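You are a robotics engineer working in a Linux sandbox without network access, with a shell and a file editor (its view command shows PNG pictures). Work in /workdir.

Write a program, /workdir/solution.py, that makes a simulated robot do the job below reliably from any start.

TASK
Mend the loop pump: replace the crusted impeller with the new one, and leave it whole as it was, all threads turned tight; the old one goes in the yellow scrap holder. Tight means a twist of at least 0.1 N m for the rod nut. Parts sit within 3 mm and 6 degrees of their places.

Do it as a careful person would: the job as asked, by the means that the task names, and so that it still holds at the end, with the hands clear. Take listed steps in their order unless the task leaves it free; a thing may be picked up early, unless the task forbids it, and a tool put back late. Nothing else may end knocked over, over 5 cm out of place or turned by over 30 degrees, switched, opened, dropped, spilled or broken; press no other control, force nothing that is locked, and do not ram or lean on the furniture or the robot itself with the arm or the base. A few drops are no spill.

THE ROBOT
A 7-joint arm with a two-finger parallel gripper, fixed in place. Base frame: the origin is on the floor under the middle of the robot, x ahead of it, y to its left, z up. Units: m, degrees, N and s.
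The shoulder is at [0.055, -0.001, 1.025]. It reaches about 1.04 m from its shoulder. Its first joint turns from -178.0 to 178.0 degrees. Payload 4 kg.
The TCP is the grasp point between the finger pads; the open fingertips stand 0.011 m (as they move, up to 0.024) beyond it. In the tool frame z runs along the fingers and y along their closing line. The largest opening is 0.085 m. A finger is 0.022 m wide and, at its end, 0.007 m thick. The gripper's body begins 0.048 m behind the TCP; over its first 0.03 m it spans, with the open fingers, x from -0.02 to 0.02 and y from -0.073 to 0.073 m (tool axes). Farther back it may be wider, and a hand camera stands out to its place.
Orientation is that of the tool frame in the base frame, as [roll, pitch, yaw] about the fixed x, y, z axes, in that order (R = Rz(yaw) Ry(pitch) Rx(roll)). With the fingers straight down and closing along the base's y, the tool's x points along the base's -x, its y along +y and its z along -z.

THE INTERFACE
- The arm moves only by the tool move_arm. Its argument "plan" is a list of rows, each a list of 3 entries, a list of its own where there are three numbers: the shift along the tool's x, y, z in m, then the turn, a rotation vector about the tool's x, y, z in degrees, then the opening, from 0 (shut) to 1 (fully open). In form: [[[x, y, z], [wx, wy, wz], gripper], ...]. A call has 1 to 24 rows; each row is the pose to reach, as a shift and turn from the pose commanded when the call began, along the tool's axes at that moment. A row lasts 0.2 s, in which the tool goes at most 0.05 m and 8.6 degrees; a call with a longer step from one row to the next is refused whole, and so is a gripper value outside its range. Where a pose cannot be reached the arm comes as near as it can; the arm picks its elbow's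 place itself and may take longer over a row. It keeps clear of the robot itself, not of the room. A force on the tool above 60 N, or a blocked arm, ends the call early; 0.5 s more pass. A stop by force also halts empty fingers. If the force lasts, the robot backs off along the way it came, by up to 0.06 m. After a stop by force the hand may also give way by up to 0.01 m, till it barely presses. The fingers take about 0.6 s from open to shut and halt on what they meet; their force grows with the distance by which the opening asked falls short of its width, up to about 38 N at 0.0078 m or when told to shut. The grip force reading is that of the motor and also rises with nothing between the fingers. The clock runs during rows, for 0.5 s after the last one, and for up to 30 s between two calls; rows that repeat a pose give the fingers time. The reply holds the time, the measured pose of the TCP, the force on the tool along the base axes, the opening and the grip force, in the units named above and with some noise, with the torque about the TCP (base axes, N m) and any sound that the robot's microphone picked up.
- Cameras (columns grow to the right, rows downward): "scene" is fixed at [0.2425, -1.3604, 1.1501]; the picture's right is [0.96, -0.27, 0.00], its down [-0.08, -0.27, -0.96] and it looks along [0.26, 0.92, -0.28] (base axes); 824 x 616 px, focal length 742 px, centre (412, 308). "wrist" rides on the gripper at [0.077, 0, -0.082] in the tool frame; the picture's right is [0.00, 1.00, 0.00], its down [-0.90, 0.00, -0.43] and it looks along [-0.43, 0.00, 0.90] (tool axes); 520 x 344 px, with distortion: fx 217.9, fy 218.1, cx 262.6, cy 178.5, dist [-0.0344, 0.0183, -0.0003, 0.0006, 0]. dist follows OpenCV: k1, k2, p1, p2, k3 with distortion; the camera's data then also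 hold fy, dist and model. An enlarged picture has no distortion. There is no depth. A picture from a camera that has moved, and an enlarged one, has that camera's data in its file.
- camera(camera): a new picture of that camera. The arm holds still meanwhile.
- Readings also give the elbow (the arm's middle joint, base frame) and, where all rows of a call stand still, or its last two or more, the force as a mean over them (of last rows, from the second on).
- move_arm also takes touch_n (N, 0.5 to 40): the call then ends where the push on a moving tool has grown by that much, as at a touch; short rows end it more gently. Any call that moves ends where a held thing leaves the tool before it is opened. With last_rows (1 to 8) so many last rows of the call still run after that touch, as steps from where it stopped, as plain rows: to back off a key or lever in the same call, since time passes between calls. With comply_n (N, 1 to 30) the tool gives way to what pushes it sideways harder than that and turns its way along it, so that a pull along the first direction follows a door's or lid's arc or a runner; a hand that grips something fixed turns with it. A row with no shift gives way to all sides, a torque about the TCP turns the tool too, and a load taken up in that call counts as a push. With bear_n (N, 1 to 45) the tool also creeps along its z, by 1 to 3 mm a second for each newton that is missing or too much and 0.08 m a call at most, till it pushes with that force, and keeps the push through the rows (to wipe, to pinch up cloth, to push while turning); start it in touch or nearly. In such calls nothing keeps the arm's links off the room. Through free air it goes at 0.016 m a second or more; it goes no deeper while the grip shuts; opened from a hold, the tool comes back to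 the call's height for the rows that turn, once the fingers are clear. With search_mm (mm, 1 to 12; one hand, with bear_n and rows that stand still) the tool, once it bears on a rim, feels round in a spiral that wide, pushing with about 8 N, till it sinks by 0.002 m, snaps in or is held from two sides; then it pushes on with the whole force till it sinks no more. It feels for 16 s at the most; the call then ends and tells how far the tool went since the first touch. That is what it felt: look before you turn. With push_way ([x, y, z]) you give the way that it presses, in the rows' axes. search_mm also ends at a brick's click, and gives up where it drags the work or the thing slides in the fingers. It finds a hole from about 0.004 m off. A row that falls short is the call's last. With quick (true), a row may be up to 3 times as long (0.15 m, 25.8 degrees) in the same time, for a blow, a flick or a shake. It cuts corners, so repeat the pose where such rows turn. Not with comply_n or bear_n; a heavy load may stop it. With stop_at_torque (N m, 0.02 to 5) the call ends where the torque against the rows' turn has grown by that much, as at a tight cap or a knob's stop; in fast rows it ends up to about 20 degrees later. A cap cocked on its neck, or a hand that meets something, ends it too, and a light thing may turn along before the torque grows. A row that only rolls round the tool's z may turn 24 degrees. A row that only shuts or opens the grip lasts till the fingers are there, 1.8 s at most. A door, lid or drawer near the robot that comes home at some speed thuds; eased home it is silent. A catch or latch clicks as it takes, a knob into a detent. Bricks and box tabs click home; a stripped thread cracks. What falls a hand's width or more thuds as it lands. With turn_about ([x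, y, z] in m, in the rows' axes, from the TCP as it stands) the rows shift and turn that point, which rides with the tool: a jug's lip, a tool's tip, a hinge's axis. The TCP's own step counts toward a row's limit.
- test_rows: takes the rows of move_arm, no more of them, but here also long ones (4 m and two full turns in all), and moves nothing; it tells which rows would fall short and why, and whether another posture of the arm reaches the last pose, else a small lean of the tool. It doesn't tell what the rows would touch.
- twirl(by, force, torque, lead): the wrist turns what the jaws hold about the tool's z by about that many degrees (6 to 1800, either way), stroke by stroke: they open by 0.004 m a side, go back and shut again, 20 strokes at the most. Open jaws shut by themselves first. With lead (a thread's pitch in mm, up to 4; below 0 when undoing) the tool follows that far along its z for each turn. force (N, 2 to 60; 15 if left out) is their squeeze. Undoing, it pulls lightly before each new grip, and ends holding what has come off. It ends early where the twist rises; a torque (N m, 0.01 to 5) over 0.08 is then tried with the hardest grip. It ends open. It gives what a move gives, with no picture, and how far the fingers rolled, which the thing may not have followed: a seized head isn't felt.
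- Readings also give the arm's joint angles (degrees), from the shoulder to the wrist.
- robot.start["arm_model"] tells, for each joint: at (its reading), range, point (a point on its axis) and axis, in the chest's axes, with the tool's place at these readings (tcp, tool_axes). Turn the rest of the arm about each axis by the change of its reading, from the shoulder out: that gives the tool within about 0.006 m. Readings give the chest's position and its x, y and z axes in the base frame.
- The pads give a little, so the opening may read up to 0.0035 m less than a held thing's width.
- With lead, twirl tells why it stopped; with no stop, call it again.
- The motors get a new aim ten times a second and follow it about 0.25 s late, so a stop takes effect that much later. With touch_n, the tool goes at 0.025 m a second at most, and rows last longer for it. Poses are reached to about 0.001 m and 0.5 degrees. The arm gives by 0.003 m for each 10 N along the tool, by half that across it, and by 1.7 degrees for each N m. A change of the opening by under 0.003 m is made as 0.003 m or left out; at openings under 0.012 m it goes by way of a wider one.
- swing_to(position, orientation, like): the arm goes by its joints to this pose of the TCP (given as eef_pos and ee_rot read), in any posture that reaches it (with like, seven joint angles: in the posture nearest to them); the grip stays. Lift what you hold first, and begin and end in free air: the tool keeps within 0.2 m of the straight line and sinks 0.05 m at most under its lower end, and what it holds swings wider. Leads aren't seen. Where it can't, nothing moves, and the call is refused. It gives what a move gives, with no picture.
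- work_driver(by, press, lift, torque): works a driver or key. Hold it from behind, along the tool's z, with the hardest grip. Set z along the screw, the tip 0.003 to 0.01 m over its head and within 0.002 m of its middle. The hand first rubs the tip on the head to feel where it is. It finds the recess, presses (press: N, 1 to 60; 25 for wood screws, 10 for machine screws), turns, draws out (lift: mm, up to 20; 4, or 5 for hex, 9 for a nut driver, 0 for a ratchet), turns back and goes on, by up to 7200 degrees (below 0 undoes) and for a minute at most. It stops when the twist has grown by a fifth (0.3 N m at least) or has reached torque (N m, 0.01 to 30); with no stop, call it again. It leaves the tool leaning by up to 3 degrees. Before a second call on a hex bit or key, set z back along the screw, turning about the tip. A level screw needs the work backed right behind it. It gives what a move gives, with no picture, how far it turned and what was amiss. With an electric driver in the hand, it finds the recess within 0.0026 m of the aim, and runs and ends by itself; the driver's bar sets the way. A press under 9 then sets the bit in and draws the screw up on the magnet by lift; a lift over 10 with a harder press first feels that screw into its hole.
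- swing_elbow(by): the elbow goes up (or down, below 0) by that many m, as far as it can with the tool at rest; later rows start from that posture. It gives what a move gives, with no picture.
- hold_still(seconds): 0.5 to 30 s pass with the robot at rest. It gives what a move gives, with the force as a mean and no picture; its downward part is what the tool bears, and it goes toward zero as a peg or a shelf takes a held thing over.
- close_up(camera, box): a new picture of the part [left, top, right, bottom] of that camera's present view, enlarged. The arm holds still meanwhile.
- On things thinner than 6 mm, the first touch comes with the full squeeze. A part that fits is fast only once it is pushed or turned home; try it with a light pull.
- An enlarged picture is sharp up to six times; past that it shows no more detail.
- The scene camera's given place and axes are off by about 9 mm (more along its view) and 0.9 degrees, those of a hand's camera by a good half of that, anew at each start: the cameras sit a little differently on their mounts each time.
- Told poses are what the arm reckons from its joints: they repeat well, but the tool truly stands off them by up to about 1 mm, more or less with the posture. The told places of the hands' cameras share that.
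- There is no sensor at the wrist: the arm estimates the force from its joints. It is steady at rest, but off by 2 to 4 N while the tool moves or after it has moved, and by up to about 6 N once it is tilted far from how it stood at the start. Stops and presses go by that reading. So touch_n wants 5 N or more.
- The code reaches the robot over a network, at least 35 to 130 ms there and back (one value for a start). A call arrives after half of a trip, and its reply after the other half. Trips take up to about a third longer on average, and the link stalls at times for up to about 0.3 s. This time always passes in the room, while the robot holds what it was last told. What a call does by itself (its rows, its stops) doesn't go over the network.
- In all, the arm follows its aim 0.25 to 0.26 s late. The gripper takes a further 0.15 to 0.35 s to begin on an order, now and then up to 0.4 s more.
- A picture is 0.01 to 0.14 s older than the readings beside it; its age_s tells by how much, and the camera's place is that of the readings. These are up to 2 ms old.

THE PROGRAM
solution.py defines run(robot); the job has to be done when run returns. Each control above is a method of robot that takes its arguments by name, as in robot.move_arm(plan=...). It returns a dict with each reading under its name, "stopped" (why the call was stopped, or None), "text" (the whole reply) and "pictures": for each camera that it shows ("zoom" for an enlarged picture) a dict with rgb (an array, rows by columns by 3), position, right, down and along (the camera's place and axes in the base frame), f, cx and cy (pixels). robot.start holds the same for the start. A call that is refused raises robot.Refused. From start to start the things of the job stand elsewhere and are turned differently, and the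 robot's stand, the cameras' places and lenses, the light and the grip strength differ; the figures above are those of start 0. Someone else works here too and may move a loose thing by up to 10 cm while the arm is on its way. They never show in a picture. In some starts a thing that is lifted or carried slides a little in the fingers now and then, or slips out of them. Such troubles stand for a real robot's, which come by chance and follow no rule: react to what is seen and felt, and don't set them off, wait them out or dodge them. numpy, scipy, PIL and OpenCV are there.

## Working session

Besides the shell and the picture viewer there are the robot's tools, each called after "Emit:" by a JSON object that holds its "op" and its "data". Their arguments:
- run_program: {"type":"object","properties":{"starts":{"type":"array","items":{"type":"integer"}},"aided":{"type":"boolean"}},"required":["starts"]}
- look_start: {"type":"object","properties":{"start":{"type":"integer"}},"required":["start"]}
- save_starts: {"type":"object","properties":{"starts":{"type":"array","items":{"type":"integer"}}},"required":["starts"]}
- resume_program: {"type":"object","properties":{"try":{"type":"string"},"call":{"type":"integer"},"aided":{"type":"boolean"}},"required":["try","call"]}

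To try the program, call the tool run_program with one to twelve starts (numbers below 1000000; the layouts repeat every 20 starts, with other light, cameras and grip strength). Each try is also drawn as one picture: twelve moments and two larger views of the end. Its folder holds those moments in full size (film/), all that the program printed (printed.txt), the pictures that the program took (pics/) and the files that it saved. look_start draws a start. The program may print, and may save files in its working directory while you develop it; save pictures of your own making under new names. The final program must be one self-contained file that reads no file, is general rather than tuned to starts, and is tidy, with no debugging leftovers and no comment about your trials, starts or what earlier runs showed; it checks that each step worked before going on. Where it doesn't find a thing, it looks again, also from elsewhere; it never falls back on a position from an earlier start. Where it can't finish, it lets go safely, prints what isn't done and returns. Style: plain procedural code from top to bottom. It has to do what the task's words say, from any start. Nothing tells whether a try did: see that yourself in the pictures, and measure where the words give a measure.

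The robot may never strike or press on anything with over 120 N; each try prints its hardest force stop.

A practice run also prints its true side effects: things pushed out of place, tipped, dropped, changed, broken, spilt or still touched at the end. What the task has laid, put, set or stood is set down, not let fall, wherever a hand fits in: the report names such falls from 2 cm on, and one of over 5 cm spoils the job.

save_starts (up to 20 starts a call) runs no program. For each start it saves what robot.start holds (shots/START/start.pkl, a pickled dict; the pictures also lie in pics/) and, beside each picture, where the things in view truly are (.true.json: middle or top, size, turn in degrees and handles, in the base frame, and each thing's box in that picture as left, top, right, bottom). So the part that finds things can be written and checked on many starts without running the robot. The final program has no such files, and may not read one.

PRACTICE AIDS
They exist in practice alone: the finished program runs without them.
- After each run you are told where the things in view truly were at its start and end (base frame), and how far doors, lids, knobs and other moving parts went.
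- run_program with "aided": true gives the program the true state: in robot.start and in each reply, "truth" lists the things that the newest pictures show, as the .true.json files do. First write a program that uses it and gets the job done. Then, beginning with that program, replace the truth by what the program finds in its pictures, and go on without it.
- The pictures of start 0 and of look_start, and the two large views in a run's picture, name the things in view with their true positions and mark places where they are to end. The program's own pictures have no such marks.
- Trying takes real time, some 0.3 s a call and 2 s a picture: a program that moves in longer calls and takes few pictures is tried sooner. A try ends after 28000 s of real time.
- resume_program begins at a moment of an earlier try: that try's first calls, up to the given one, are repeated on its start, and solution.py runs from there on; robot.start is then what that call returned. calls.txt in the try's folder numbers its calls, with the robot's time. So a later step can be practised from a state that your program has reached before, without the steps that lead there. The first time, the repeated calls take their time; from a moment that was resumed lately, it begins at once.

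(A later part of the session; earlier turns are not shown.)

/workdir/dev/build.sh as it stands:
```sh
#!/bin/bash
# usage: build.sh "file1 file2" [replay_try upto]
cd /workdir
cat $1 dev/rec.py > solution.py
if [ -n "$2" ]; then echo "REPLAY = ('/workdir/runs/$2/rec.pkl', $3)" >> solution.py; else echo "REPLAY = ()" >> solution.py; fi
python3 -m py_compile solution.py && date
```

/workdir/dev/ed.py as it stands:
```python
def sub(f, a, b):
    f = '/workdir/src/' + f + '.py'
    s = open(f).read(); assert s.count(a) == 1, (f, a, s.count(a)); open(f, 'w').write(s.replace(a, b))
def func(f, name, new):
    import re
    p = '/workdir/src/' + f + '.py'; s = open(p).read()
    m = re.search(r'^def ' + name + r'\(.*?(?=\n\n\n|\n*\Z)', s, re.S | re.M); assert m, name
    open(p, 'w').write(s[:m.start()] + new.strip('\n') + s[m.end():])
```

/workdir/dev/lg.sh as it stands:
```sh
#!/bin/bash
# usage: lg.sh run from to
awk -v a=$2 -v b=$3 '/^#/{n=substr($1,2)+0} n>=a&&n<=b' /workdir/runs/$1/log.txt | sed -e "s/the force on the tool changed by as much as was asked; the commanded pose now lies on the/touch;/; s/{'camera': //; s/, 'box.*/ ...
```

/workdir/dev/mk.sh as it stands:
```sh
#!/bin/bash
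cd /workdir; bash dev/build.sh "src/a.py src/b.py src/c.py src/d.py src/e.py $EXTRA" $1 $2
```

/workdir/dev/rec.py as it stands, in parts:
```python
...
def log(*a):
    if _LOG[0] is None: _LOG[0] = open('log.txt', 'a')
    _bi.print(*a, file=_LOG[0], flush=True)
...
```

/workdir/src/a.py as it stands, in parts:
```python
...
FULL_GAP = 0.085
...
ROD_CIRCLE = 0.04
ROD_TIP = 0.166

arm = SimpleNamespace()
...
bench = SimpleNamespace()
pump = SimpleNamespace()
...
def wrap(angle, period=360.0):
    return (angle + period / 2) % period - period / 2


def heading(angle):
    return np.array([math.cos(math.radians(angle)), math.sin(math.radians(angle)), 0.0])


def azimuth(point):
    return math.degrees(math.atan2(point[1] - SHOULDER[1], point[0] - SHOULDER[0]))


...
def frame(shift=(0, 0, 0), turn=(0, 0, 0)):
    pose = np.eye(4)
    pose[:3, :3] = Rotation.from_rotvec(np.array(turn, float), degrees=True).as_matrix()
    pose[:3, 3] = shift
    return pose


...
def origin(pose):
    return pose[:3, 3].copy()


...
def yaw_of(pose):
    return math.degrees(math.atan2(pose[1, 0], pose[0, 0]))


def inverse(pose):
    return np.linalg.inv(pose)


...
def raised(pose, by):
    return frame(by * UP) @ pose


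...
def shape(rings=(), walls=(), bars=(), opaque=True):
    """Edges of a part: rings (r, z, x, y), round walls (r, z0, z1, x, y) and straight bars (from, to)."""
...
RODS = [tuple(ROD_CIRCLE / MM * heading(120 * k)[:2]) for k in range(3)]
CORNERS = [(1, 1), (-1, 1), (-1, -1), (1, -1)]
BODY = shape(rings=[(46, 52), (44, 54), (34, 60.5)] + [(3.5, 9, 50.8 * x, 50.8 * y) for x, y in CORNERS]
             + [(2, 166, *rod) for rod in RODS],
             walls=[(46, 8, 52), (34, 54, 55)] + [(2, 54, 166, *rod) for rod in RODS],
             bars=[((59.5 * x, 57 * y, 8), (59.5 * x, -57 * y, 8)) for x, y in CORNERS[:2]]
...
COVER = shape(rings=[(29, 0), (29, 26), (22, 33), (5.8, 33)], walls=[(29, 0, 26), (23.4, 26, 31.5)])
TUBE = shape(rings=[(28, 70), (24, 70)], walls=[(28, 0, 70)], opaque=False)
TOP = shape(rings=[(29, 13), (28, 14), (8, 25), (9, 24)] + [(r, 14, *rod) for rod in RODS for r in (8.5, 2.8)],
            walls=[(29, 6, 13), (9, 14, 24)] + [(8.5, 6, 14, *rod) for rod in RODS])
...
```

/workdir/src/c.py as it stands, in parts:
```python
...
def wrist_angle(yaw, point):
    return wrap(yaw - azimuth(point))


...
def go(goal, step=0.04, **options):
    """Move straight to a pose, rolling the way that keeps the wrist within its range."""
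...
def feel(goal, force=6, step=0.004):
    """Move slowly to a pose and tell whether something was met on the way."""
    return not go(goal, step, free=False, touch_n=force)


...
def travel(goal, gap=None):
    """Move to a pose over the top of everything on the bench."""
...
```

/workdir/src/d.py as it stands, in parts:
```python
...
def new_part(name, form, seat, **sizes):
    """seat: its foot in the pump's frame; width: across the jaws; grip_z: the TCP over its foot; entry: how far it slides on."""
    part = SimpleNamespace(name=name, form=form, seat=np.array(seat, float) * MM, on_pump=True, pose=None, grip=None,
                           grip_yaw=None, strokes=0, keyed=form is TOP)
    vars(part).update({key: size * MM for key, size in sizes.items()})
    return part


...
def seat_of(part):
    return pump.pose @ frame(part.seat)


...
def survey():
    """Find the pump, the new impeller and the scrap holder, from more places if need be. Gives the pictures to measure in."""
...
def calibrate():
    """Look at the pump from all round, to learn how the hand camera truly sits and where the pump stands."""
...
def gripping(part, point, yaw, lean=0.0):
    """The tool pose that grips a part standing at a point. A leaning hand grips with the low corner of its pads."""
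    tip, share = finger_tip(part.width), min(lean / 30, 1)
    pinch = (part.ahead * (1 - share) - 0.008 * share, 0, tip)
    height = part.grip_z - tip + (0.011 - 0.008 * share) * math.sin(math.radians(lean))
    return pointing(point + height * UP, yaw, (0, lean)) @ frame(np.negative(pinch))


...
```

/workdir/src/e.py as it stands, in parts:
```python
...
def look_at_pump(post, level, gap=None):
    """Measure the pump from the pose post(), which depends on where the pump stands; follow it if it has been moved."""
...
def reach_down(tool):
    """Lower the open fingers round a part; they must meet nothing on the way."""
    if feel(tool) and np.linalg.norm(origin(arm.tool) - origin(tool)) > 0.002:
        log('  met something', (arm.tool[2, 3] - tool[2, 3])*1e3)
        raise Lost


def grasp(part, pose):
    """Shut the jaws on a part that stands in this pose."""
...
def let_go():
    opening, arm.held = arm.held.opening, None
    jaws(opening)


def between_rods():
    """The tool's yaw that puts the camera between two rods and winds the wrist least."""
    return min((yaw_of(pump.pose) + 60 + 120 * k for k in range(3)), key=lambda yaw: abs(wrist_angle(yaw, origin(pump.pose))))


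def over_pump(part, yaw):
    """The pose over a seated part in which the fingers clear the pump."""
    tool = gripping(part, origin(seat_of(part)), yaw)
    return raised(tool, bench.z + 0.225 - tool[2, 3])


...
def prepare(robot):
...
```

```bash
cd /workdir; bash dev/lg.sh 013_start5 53 67 170 | grep "^#"
```

```text
#53 close_up 'wrist'
#54 t77.0 0.5066 -0.5032 0.9406 | 179.9 0.3 -24.2 F -1.9 0.6 2.0 Mz 0.14 g 0.031 0.1 j7 26.1  
#55 t78.3 0.5065 -0.5028 0.9249 | 179.9 0.3 -24.1 F -0.3 1.9 4.1 Mz 0.19 g 0.031 0.0 j7 26.3 {'touch_n': 6} 
#56 t79.5 0.5073 -0.5036 0.9261 | 179.8 -0.2 -24.1 F 0.1 1.8 3.0 Mz 0.2 g 0.018 20.7 j7 26.4  
#57 t81.0 0.5073 -0.5036 0.9261 | 179.9 0.1 -24.1 F 0.7 0.7 -10.9 Mz 0.22 g 0.018 21.3 j7 26.3  
#58 t83.4 0.4874 -0.4766 0.9344 | 179.9 -0.4 -23.9 F 3.1 -1.5 -8.1 Mz 0.16 g 0.0173 20.3 j7 27.0  
#59 t84.9 0.4901 -0.477 0.9332 | 179.9 -1.0 -23.9 F 5.2 0.2 -0.1 Mz 0.16 g 0.0173 20.6 j7 26.9  
#60 t87.0 0.492 -0.4768 0.9334 | 179.9 -1.1 -23.7 F -1.3 0.1 1.0 Mz 0.35 g 0.031 0.0 j7 26.9  
#61 t88.2 0.4845 -0.4781 0.9463 | -179.9 -0.1 -24.2 F -0.5 0.6 -1.4 Mz 0.19 g 0.031 0.0 j7 26.8  
#62 t88.9 0.4846 -0.478 0.9496 | -179.9 -0.1 -24.2 F -1.3 0.0 -1.1 Mz 0.2 g 0.031 0.1 j7 26.8  
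#63 t93.5 0.5127 -0.4569 0.9633 | -179.9 0.0 178.5 F -0.8 -0.9 -0.6 Mz 0.18 g 0.0601 0.0 j7 -124.5  
#64 t94.6 0.5167 -0.4551 0.9656 | -179.9 0.0 155.2 F -1.6 -0.3 -0.8 Mz 0.11 g 0.0601 0.1 j7 -147.3  
#65 hold_ t95.6 0.5168 -0.4549 0.9661 | -179.9 0.0 155.3 F -1.4 -0.4 -0.7 Mz 0.09 g 0.0601 0.0 j7 -147.1 {'seconds': 0.5} 
#66 close_up 'wrist'
#67 t100.4 0.4933 -0.4887 1.0962 | -179.9 -15.2 -48.1 F -1.3 1.1 0.1 Mz 0.19 g 0.0601 0.1 j7 4.4  
```

```bash
cd /workdir; cat > dev/p.py <<'EOF'
from ed import *
sub('a', 'ROD_TIP = 0.166', 'ROD_TIP = 0.167')
sub('a', """BODY = shape(rings=[(46, 52), (44, 54), (34, 60.5)] + [(3.5, 9, 50.8 * x, 50.8 * y) for x, y in CORNERS]
             + [(2, 166, *rod) for rod in RODS],
             walls=[(46, 8, 52), (34, 54, 55)] + [(2, 54, 166, *rod) for rod in RODS],""",
"""TIPS = shape(rings=[(1.6, 167, *rod) for rod in RODS], walls=[(2.45, 146, 166.3, *rod) for rod in RODS])
BODY = shape(rings=[(46, 52), (44, 54), (34, 60.5)] + [(3.5, 9, 50.8 * x, 50.8 * y) for x, y in CORNERS]
             + [(1.6, 167, *rod) for rod in RODS],
             walls=[(46, 8, 52), (34, 54, 55)] + [(2.45, 54, 166.3, *rod) for rod in RODS],""")
sub('a', 'TUBE = shape(rings=[(28, 70), (24, 70)], walls=[(28, 0, 70)], opaque=False)', 'TUBE = shape(rings=[(27.9, 69.6), (24, 69.6)], walls=[(27.9, 0, 69.6)], opaque=False)')
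EOF
cd dev; python p.py; cd ..; cat > dev/x3.py <<'EOF'

def shift_pump(goal, lift, z, knob):
    look_at_pump(lambda: over_pump(pump.top, between_rods()), ROD_TIP, FULL_GAP)
    way = origin(goal) - origin(pump.pose)
    along = math.degrees(math.atan2(way[1], way[0])) + 90
    if knob:
        yaw = min((along, along + 180), key=lambda yaw: abs(wrist_angle(yaw, origin(pump.pose))))
        hold = pump.top; seat = seat_of(pump.top)
    else:
        yaws = [yaw_of(pump.pose) + 60 + 120 * k for k in range(3)]
        yaw = min(yaws, key=lambda yaw: abs(wrap(yaw - along, 180)))
        hold = new_part('pump', TOP, (0, 0, 0), width=57, opening=70, grip_z=z, ahead=4); seat = pump.pose
    tool = gripping(hold, origin(seat), yaw)
    travel(raised(tool, bench.z + 0.205 - tool[2, 3]), hold.opening)
    reach_down(tool)
    grasp(hold, seat)
    before = pump.pose
    go(raised(arm.aim, lift), 0.002, free=False)
    go(goal @ inverse(pump.pose) @ arm.aim, 0.003, free=False)
    feel(raised(arm.aim, -lift), 30, 0.002)
    let_go()
    pump.pose = goal
    go(raised(arm.aim, bench.z + 0.21 - arm.aim[2, 3]), 0.01)
    look_at_pump(lambda: over_pump(pump.top, between_rods()), ROD_TIP, FULL_GAP)
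    log('SHIFT', lift, z, knob, round(wrap(yaw - along, 180)), 'asked', (way*1e3).round(1), round(wrap(yaw_of(goal) - yaw_of(before)), 1), 'left', ((origin(goal) - origin(pump.pose))*1e3).round(1), round(wrap(yaw_of(goal) - yaw_of(pump.pose)), 1))

def run(robot):
    prepare(robot)
    overview, holder_view = survey()
    calibrate()
    home = pump.pose
    near = frame(-0.035 * heading(azimuth(origin(home)))) @ home
    for args in ((0.012, 0, True), (0.012, 160, False), (0.012, 145, False)):
        shift_pump(near, *args)
        shift_pump(home, *args)
EOF
EXTRA=dev/x3.py bash dev/mk.sh
```

```text
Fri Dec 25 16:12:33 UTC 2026
```

Emit:
{"op": "run_program", "data": {"starts": [5,8,19], "aided": true}}

```text
start 5: the program crashed; ended at 61 s after 40 calls; force stops 0; side effects: none; picture: runs/014_start5/film.png
truly, at the start (base frame, m): loop pump middle [0.504, -0.505, 0.823], turned -54.0 degrees; new impeller middle [0.53, -0.697, 0.754], turned -105.0 degrees; pump cover middle [0.506, -0.504, 0.811], turned -54.0 degrees; reservoir tube middle [0.506, -0.504, 0.856], turned -54.0 degrees; reservoir top middle [0.514, -0.498, 0.897], turned -54.0 degrees; rod nut middle [0.539, -0.48, 0.907], turned -54.0 degrees; rod nut middle [0.47, -0.487, 0.907], turned -54.0 degrees; rod nut middle [0.51, -0.544, 0.907], turned -54.0 degrees; yellow scrap holder top [0.735, -0.18, 0.744], turned -90.0 degrees; drip towel middle [0.52, -0.127, 0.76], its own corners [[0.461, -0.099, 0.741], [0.494, -0.213, 0.741], [0.563, -0.221, 0.741], [0.616, -0.012, 0.742]], 29% lying open
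truly, at the end (base frame, m): loop pump middle [0.494, -0.483, 0.823], turned -42.0 degrees; new impeller middle [0.53, -0.697, 0.754], turned -105.0 degrees; pump cover middle [0.496, -0.481, 0.811], turned -42.0 degrees; reservoir tube middle [0.496, -0.481, 0.856], turned -42.0 degrees; reservoir top middle [0.503, -0.474, 0.897], turned -42.0 degrees; rod nut middle [0.523, -0.451, 0.907], turned -42.0 degrees; rod nut middle [0.457, -0.473, 0.907], turned -42.0 degrees; rod nut middle [0.509, -0.519, 0.907], turned -42.0 degrees; blue spares tray middle [0.543, -0.719, 0.746], turned -105.0 degrees; leaflet middle [0.818, -0.535, 0.873], turned -102.0 degrees; drip towel middle [0.52, -0.127, 0.76], its own corners [[0.461, -0.099, 0.741], [0.494, -0.213, 0.741], [0.563, -0.221, 0.741], [0.616, -0.012, 0.742]], 29% lying open
Traceback (most recent call last):
  File "solution.py", line 1302, in run
    try: _run(Rec(robot, *REPLAY))
         ~~~~^^^^^^^^^^^^^^^^^^^^^
  File "solution.py", line 1234, in run
    shift_pump(near, *args)
    ~~~~~~~~~~^^^^^^^^^^^^^
  File "solution.py", line 1219, in shift_pump
    go(goal @ inverse(pump.pose) @ arm.aim, 0.003, free=False)
    ~~^^^^^^^^^^^^^^^^^^^^^^^^^^^^^^^^^^^^^^^^^^^^^^^^^^^^^^^^
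  File "solution.py", line 487, in go
    return follow(path, **options)
  File "solution.py", line 437, in follow
    if not send([(origin(row), turn_of(row)) for row in rows], **options):
           ~~~~^^^^^^^^^^^^^^^^^^^^^^^^^^^^^^^^^^^^^^^^^^^^^^^^^^^^^^^^^^
  File "solution.py", line 430, in send
    raise Lost
<run_path>.Lost

start 8: the program ran to its end; ended at 201 s after 121 calls; force stops 0; side effects: none; picture: runs/014_start8/film.png
truly, at the start (base frame, m): loop pump middle [0.444, -0.55, 0.823], turned -62.0 degrees; new impeller middle [0.535, -0.755, 0.754], turned -90.0 degrees; pump cover middle [0.446, -0.549, 0.811], turned -62.0 degrees; reservoir tube middle [0.446, -0.549, 0.856], turned -62.0 degrees; reservoir top middle [0.455, -0.544, 0.897], turned -62.0 degrees; rod nut middle [0.482, -0.53, 0.907], turned -62.0 degrees; rod nut middle [0.412, -0.528, 0.907], turned -62.0 degrees; rod nut middle [0.445, -0.589, 0.907], turned -62.0 degrees; yellow scrap holder top [0.685, -0.23, 0.744], turned -90.0 degrees; drip towel middle [0.47, -0.177, 0.76], its own corners [[0.411, -0.149, 0.741], [0.444, -0.263, 0.741], [0.513, -0.271, 0.741], [0.566, -0.062, 0.742]], 29% lying open
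truly, at the end (base frame, m): loop pump middle [0.443, -0.549, 0.823], turned -62.0 degrees; new impeller middle [0.535, -0.755, 0.754], turned -90.0 degrees; pump cover middle [0.445, -0.548, 0.811], turned -62.0 degrees; reservoir tube middle [0.445, -0.548, 0.856], turned -62.0 degrees; reservoir top middle [0.454, -0.543, 0.897], turned -62.0 degrees; rod nut middle [0.481, -0.529, 0.907], turned -62.0 degrees; rod nut middle [0.411, -0.527, 0.907], turned -62.0 degrees; rod nut middle [0.444, -0.588, 0.907], turned -62.0 degrees; blue spares tray middle [0.553, -0.773, 0.746], turned -90.0 degrees; drip towel middle [0.47, -0.177, 0.76], its own corners [[0.411, -0.149, 0.741], [0.444, -0.263, 0.741], [0.513, -0.271, 0.741], [0.566, -0.062, 0.742]], 29% lying open; leaflet middle [0.857, -0.517, 0.873], turned -87.0 degrees

start 19: the program ran to its end; ended at 219 s after 131 calls; force stops 0; side effects: none; picture: runs/014_start19/film.png
truly, at the start (base frame, m): loop pump middle [0.527, -0.498, 0.823], turned -77.0 degrees; new impeller middle [0.452, -0.697, 0.754], turned -64.0 degrees; pump cover middle [0.53, -0.498, 0.811], turned -77.0 degrees; reservoir tube middle [0.53, -0.498, 0.856], turned -77.0 degrees; reservoir top middle [0.539, -0.495, 0.897], turned -77.0 degrees; rod nut middle [0.569, -0.489, 0.907], turned -77.0 degrees; rod nut middle [0.502, -0.468, 0.907], turned -77.0 degrees; rod nut middle [0.518, -0.536, 0.907], turned -77.0 degrees; yellow scrap holder top [0.585, -0.18, 0.744], turned -90.0 degrees; drip towel middle [0.37, -0.127, 0.76], its own corners [[0.311, -0.099, 0.741], [0.344, -0.213, 0.741], [0.413, -0.221, 0.741], [0.466, -0.012, 0.742]], 29% lying open
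truly, at the end (base frame, m): loop pump middle [0.526, -0.497, 0.823], turned -77.0 degrees; new impeller middle [0.452, -0.697, 0.754], turned -64.0 degrees; pump cover middle [0.529, -0.496, 0.811], turned -77.0 degrees; reservoir tube middle [0.529, -0.496, 0.856], turned -77.0 degrees; reservoir top middle [0.538, -0.494, 0.897], turned -77.0 degrees; rod nut middle [0.568, -0.487, 0.907], turned -77.0 degrees; rod nut middle [0.502, -0.467, 0.907], turned -77.0 degrees; rod nut middle [0.517, -0.534, 0.907], turned -77.0 degrees; yellow scrap holder top [0.585, -0.18, 0.744], turned -90.0 degrees; leaflet middle [0.801, -0.474, 0.873], turned -105.0 degrees; blue spares tray middle [0.476, -0.705, 0.746], turned -64.0 degrees
```

```bash
cd /workdir; grep -h "SHIFT" runs/014_start{8,19}/log.txt; bash dev/lg.sh 014_start5 36 40 170 | grep "^#";  bash dev/lg.sh 014_start19 36 45 170 | grep "^#"; grep -h " g 0.018" runs/014_start8/log.txt | head -3 | cut -c1-150
```

```text
SHIFT 0.012 0 True 0 asked [-20.1  28.7   0. ] 0.0 left [-0.2 -0.1  0. ] 1.8
SHIFT 0.012 0 True 0 asked [ 19.9 -28.7   0. ] 1.8 left [ 3.7 -6.6  0. ] 4.0
SHIFT 0.012 160 False -13 asked [-16.7  22.    0. ] 4.0 left [-0.6  0.   0. ] -0.1
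SHIFT 0.012 160 False -6 asked [ 19.5 -28.6   0. ] -0.1 left [ 1.5 -2.   0. ] -0.0
SHIFT 0.012 145 False -6 asked [-18.6  27.1   0. ] -0.1 left [0.3 0.6 0. ] -0.1
SHIFT 0.012 145 False -8 asked [ 20.4 -28.    0. ] -0.1 left [ 0.6 -0.8  0. ] -0.1
SHIFT 0.012 0 True 0 asked [-23.9  25.4   0. ] 0.1 left [-0.7  0.8  0. ] -0.3
SHIFT 0.012 0 True 0 asked [ 23.3 -24.5   0. ] -0.3 left [ 4.1 -6.2  0. ] -0.2
SHIFT 0.012 160 False 28 asked [-19.7  19.4   0. ] -0.2 left [ 1.7 -0.3  0. ] -0.6
SHIFT 0.012 160 False 29 asked [ 25.3 -25.7   0. ] -0.6 left [ 1.9 -4.3  0. ] -0.6
SHIFT 0.012 145 False 27 asked [-22.1  21.2   0. ] -0.6 left [ 0.5 -0.7  0. ] -0.7
SHIFT 0.012 145 False -30 asked [ 24.6 -25.8   0. ] -0.7 left [ 0.9 -1.6  0. ] 0.2
#36 t53.4 0.5066 -0.5038 0.9448 | 179.9 0.2 41.7 F 0.1 -0.1 0.8 Mz 0.13 g 0.0313 0.0 j7 89.3  
#37 t54.9 0.5067 -0.5036 0.9248 | 179.9 0.2 41.7 F -1.0 -0.3 1.4 Mz 0.2 g 0.0313 0.1 j7 89.2 {'touch_n': 6} 
#38 t56.2 0.5066 -0.5035 0.9251 | 179.9 0.2 41.7 F -1.0 -0.1 1.4 Mz 0.2 g 0.018 20.7 j7 89.2  
#39 t58.2 0.5066 -0.5035 0.9253 | -179.5 0.2 41.7 F 0.1 -1.3 -12.9 Mz 0.14 g 0.018 21.1 j7 89.3  
#40 t61.2 0.4838 -0.4772 0.9372 | 179.8 0.2 41.6 F 0.3 -1.4 1.4 Mz 0.19 g 0.0 15.5 j7 89.3  ['stopped in row 12: the held thing left the tool; the commanded pose is now t
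#36 t56.0 0.5318 -0.4926 0.9808 | -177.0 0.2 -141.5 F 1.5 -1.7 -2.2 Mz -0.16 g 0.0853 0.0 j7 -93.7  
#37 hold_ t57.0 0.5322 -0.4929 0.981 | -176.9 0.3 -141.6 F 1.8 -0.8 -2.9 Mz -0.02 g 0.0853 0.0 j7 -93.8 {'seconds': 0.5} 
#38 close_up 'wrist'
#39 t59.6 0.5338 -0.4957 0.9802 | -178.4 3.4 158.4 F -0.1 -0.9 -1.5 Mz -0.14 g 0.0853 0.1 j7 -151.9  
#40 hold_ t60.7 0.5343 -0.4958 0.9806 | -178.4 3.4 158.6 F -0.9 -0.2 -1.1 Mz -0.13 g 0.0853 0.1 j7 -151.7 {'seconds': 0.5} 
#41 close_up 'wrist'
#42 t66.4 0.529 -0.4979 0.9649 | -179.9 -2.5 -46.8 F 1.5 -0.5 -2.2 Mz -0.31 g 0.0853 0.0 j7 -1.7  
#43 hold_ t67.5 0.5293 -0.4976 0.9648 | -179.9 -2.5 -47.0 F 1.3 -0.3 -2.3 Mz -0.3 g 0.0853 0.1 j7 -1.9 {'seconds': 0.5} 
#44 close_up 'wrist'
#45 t70.6 0.5297 -0.4979 0.9496 | -178.4 0.0 -136.7 F 0.8 -0.2 0.3 Mz -0.2 g 0.0313 0.0 j7 -88.7  
#38 move_ t57.6 0.4461 -0.5486 0.9245 | -180.0 -0.1 35.0 F 0.7 0.0 0.2 Mz 0.17 g 0.018 25.7 j7 90.7  
```

```bash
cd /workdir; sed -i 's/for args in .*/for args in ((0.012, 145, False), (0.012, 133, False), (0.016, 140, False)):/' dev/x3.py; EXTRA=dev/x3.py bash dev/mk.sh
```

```text
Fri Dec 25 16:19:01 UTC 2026
```

Emit:
{"op": "run_program", "data": {"starts": [5], "aided": true}}

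```text
start 5: the program ran to its end; ended at 220 s after 121 calls; force stops 0; side effects: none; picture: runs/015_start5/film.png
truly, at the start (base frame, m): loop pump middle [0.504, -0.505, 0.823], turned -54.0 degrees; new impeller middle [0.53, -0.697, 0.754], turned -105.0 degrees; pump cover middle [0.506, -0.504, 0.811], turned -54.0 degrees; reservoir tube middle [0.506, -0.504, 0.856], turned -54.0 degrees; reservoir top middle [0.514, -0.498, 0.897], turned -54.0 degrees; rod nut middle [0.539, -0.48, 0.907], turned -54.0 degrees; rod nut middle [0.47, -0.487, 0.907], turned -54.0 degrees; rod nut middle [0.51, -0.544, 0.907], turned -54.0 degrees; yellow scrap holder top [0.735, -0.18, 0.744], turned -90.0 degrees; drip towel middle [0.52, -0.127, 0.76], its own corners [[0.461, -0.099, 0.741], [0.494, -0.213, 0.741], [0.563, -0.221, 0.741], [0.616, -0.012, 0.742]], 29% lying open
truly, at the end (base frame, m): loop pump middle [0.503, -0.504, 0.823], turned -54.0 degrees; new impeller middle [0.53, -0.697, 0.754], turned -105.0 degrees; pump cover middle [0.505, -0.502, 0.811], turned -54.0 degrees; reservoir tube middle [0.505, -0.502, 0.856], turned -54.0 degrees; reservoir top middle [0.513, -0.496, 0.897], turned -54.0 degrees; rod nut middle [0.538, -0.479, 0.907], turned -54.0 degrees; rod nut middle [0.469, -0.485, 0.907], turned -54.0 degrees; rod nut middle [0.509, -0.542, 0.907], turned -55.0 degrees; blue spares tray middle [0.543, -0.719, 0.746], turned -105.0 degrees; leaflet middle [0.818, -0.535, 0.873], turned -102.0 degrees; drip towel middle [0.52, -0.127, 0.76], its own corners [[0.461, -0.099, 0.741], [0.494, -0.213, 0.741], [0.563, -0.221, 0.741], [0.616, -0.012, 0.742]], 29% lying open
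```

```bash
cd /workdir; grep -h "SHIFT" runs/015_start5/log.txt; grep -h " g 0.05[4-9]" runs/015_start5/log.txt | head -24 | cut -c1-130
```

```text
SHIFT 0.012 145 False -6 asked [-23.2  25.9   0. ] 0.0 left [-0.1 -0.3  0. ] -0.0
SHIFT 0.012 145 False -5 asked [ 23.1 -26.4   0. ] 0.0 left [ 1.6 -1.7  0. ] 0.0
SHIFT 0.012 133 False -6 asked [-21.6  24.5   0. ] 0.0 left [ 0.5 -0.3  0. ] 0.1
SHIFT 0.012 133 False -6 asked [ 23.8 -26.8   0. ] 0.1 left [ 1.4 -0.9  0. ] 0.1
SHIFT 0.016 140 False -5 asked [-21.5  25.2   0. ] 0.1 left [ 0.6 -0.5  0. ] 0.0
SHIFT 0.016 140 False -6 asked [ 23.9 -26.7   0. ] -0.0 left [ 1.1 -1.8  0. ] 0.0
#38 move_ t61.1 0.51 -0.5012 0.8856 | -180.0 0.0 -144.0 F -1.6 1.6 2.2 Mz 0.11 g 0.0572 21.0 j7 -88.8  
#39 move_ t63.1 0.5092 -0.5003 0.8861 | 179.6 -0.1 -144.0 F -0.8 0.0 -12.0 Mz 0.16 g 0.0572 21.3 j7 -88.8  
#40 move_ t66.0 0.4861 -0.474 0.8874 | 179.5 0.0 -143.9 F 1.0 -0.6 -16.2 Mz 0.14 g 0.0572 20.3 j7 -86.0  
#41 move_ t68.1 0.4869 -0.4752 0.8861 | 180.0 0.0 -144.0 F -2.0 2.7 3.1 Mz 0.17 g 0.0572 20.8 j7 -86.0 {'touch_n': 30} 
#53 move_ t88.2 0.4867 -0.4748 0.8853 | 179.9 0.1 -144.2 F -0.3 0.5 0.9 Mz 0.16 g 0.0572 20.9 j7 -85.9  
#54 move_ t90.1 0.4864 -0.4737 0.886 | 179.4 0.2 -144.2 F -0.3 0.9 -16.0 Mz 0.2 g 0.0572 20.3 j7 -86.0  
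#55 move_ t93.0 0.5079 -0.4991 0.8864 | 178.7 0.0 -144.3 F -2.6 3.9 -11.8 Mz 0.1 g 0.0572 20.8 j7 -88.5  
#56 move_ t95.0 0.5095 -0.501 0.8865 | 179.6 0.1 -144.1 F -4.4 4.4 -9.7 Mz 0.11 g 0.0572 20.4 j7 -88.2 {'touch_n': 30} 
#68 move_ t117.5 0.5085 -0.4995 0.8733 | -180.0 0.1 -144.2 F 1.0 0.5 3.1 Mz 0.0 g 0.0562 20.9 j7 -87.8  
#69 move_ t119.5 0.5075 -0.4983 0.8734 | 179.7 0.1 -144.2 F 1.0 -0.7 -12.8 Mz 0.03 g 0.0562 21.1 j7 -87.7  
#70 move_ t122.2 0.4858 -0.4738 0.8742 | 179.5 0.1 -144.2 F 1.0 -0.3 -15.9 Mz 0.02 g 0.0562 20.1 j7 -85.7  
#71 move_ t124.2 0.4864 -0.4747 0.8737 | 179.9 0.1 -144.2 F -3.2 4.3 0.6 Mz 0.1 g 0.0562 20.9 j7 -85.7 {'touch_n': 30} 
#83 move_ t145.1 0.4863 -0.4744 0.8735 | -179.9 0.0 -144.3 F 3.4 -2.4 1.5 Mz 0.18 g 0.0562 20.6 j7 -85.5  
#84 move_ t147.1 0.4849 -0.4737 0.8758 | 179.6 0.0 -144.3 F 1.2 0.9 -18.1 Mz 0.15 g 0.0562 20.7 j7 -85.5  
#85 move_ t150.0 0.5073 -0.499 0.8746 | 178.8 -0.2 -144.3 F -1.6 3.8 -12.3 Mz 0.21 g 0.0562 19.7 j7 -88.1  
#86 move_ t152.0 0.5091 -0.5007 0.8737 | 179.7 0.0 -144.3 F -1.0 3.4 -13.2 Mz 0.28 g 0.0562 20.3 j7 -87.9 {'touch_n': 30} 
#98 move_ t174.1 0.5088 -0.5001 0.8811 | -179.9 0.0 -144.5 F -1.3 0.6 0.7 Mz 0.24 g 0.0572 20.9 j7 -88.3  
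#99 move_ t176.4 0.5078 -0.499 0.8812 | 179.6 -0.1 -144.3 F 0.0 -0.9 -14.9 Mz 0.25 g 0.0572 20.4 j7 -88.3  
#100 move_ t179.4 0.4858 -0.4731 0.8823 | 179.2 -0.1 -144.3 F 0.6 -1.4 -17.4 Mz 0.0 g 0.0572 21.2 j7 -86.3  
#101 move_ t181.7 0.4867 -0.4739 0.8817 | 179.6 0.0 -144.4 F -3.6 3.2 0.1 Mz -0.04 g 0.0572 20.4 j7 -86.3 {'touch_n': 30} 
#113 move_ t202.6 0.4861 -0.4745 0.8802 | -179.9 -0.2 -144.1 F -0.6 0.5 1.7 Mz 0.15 g 0.0572 20.4 j7 -85.6  
#114 move_ t205.0 0.4855 -0.4736 0.8831 | 179.2 -0.2 -144.1 F -0.8 -0.2 -17.9 Mz 0.1 g 0.0572 20.7 j7 -85.9  
#115 move_ t207.9 0.5075 -0.4985 0.8819 | 178.4 -0.4 -144.1 F -4.0 4.2 -11.7 Mz 0.13 g 0.0572 20.9 j7 -88.4  
#116 move_ t210.2 0.5097 -0.5007 0.8813 | 179.6 -0.2 -144.1 F -3.1 3.3 -10.2 Mz 0.15 g 0.0572 20.6 j7 -88.1 {'touch_n': 30} 
```

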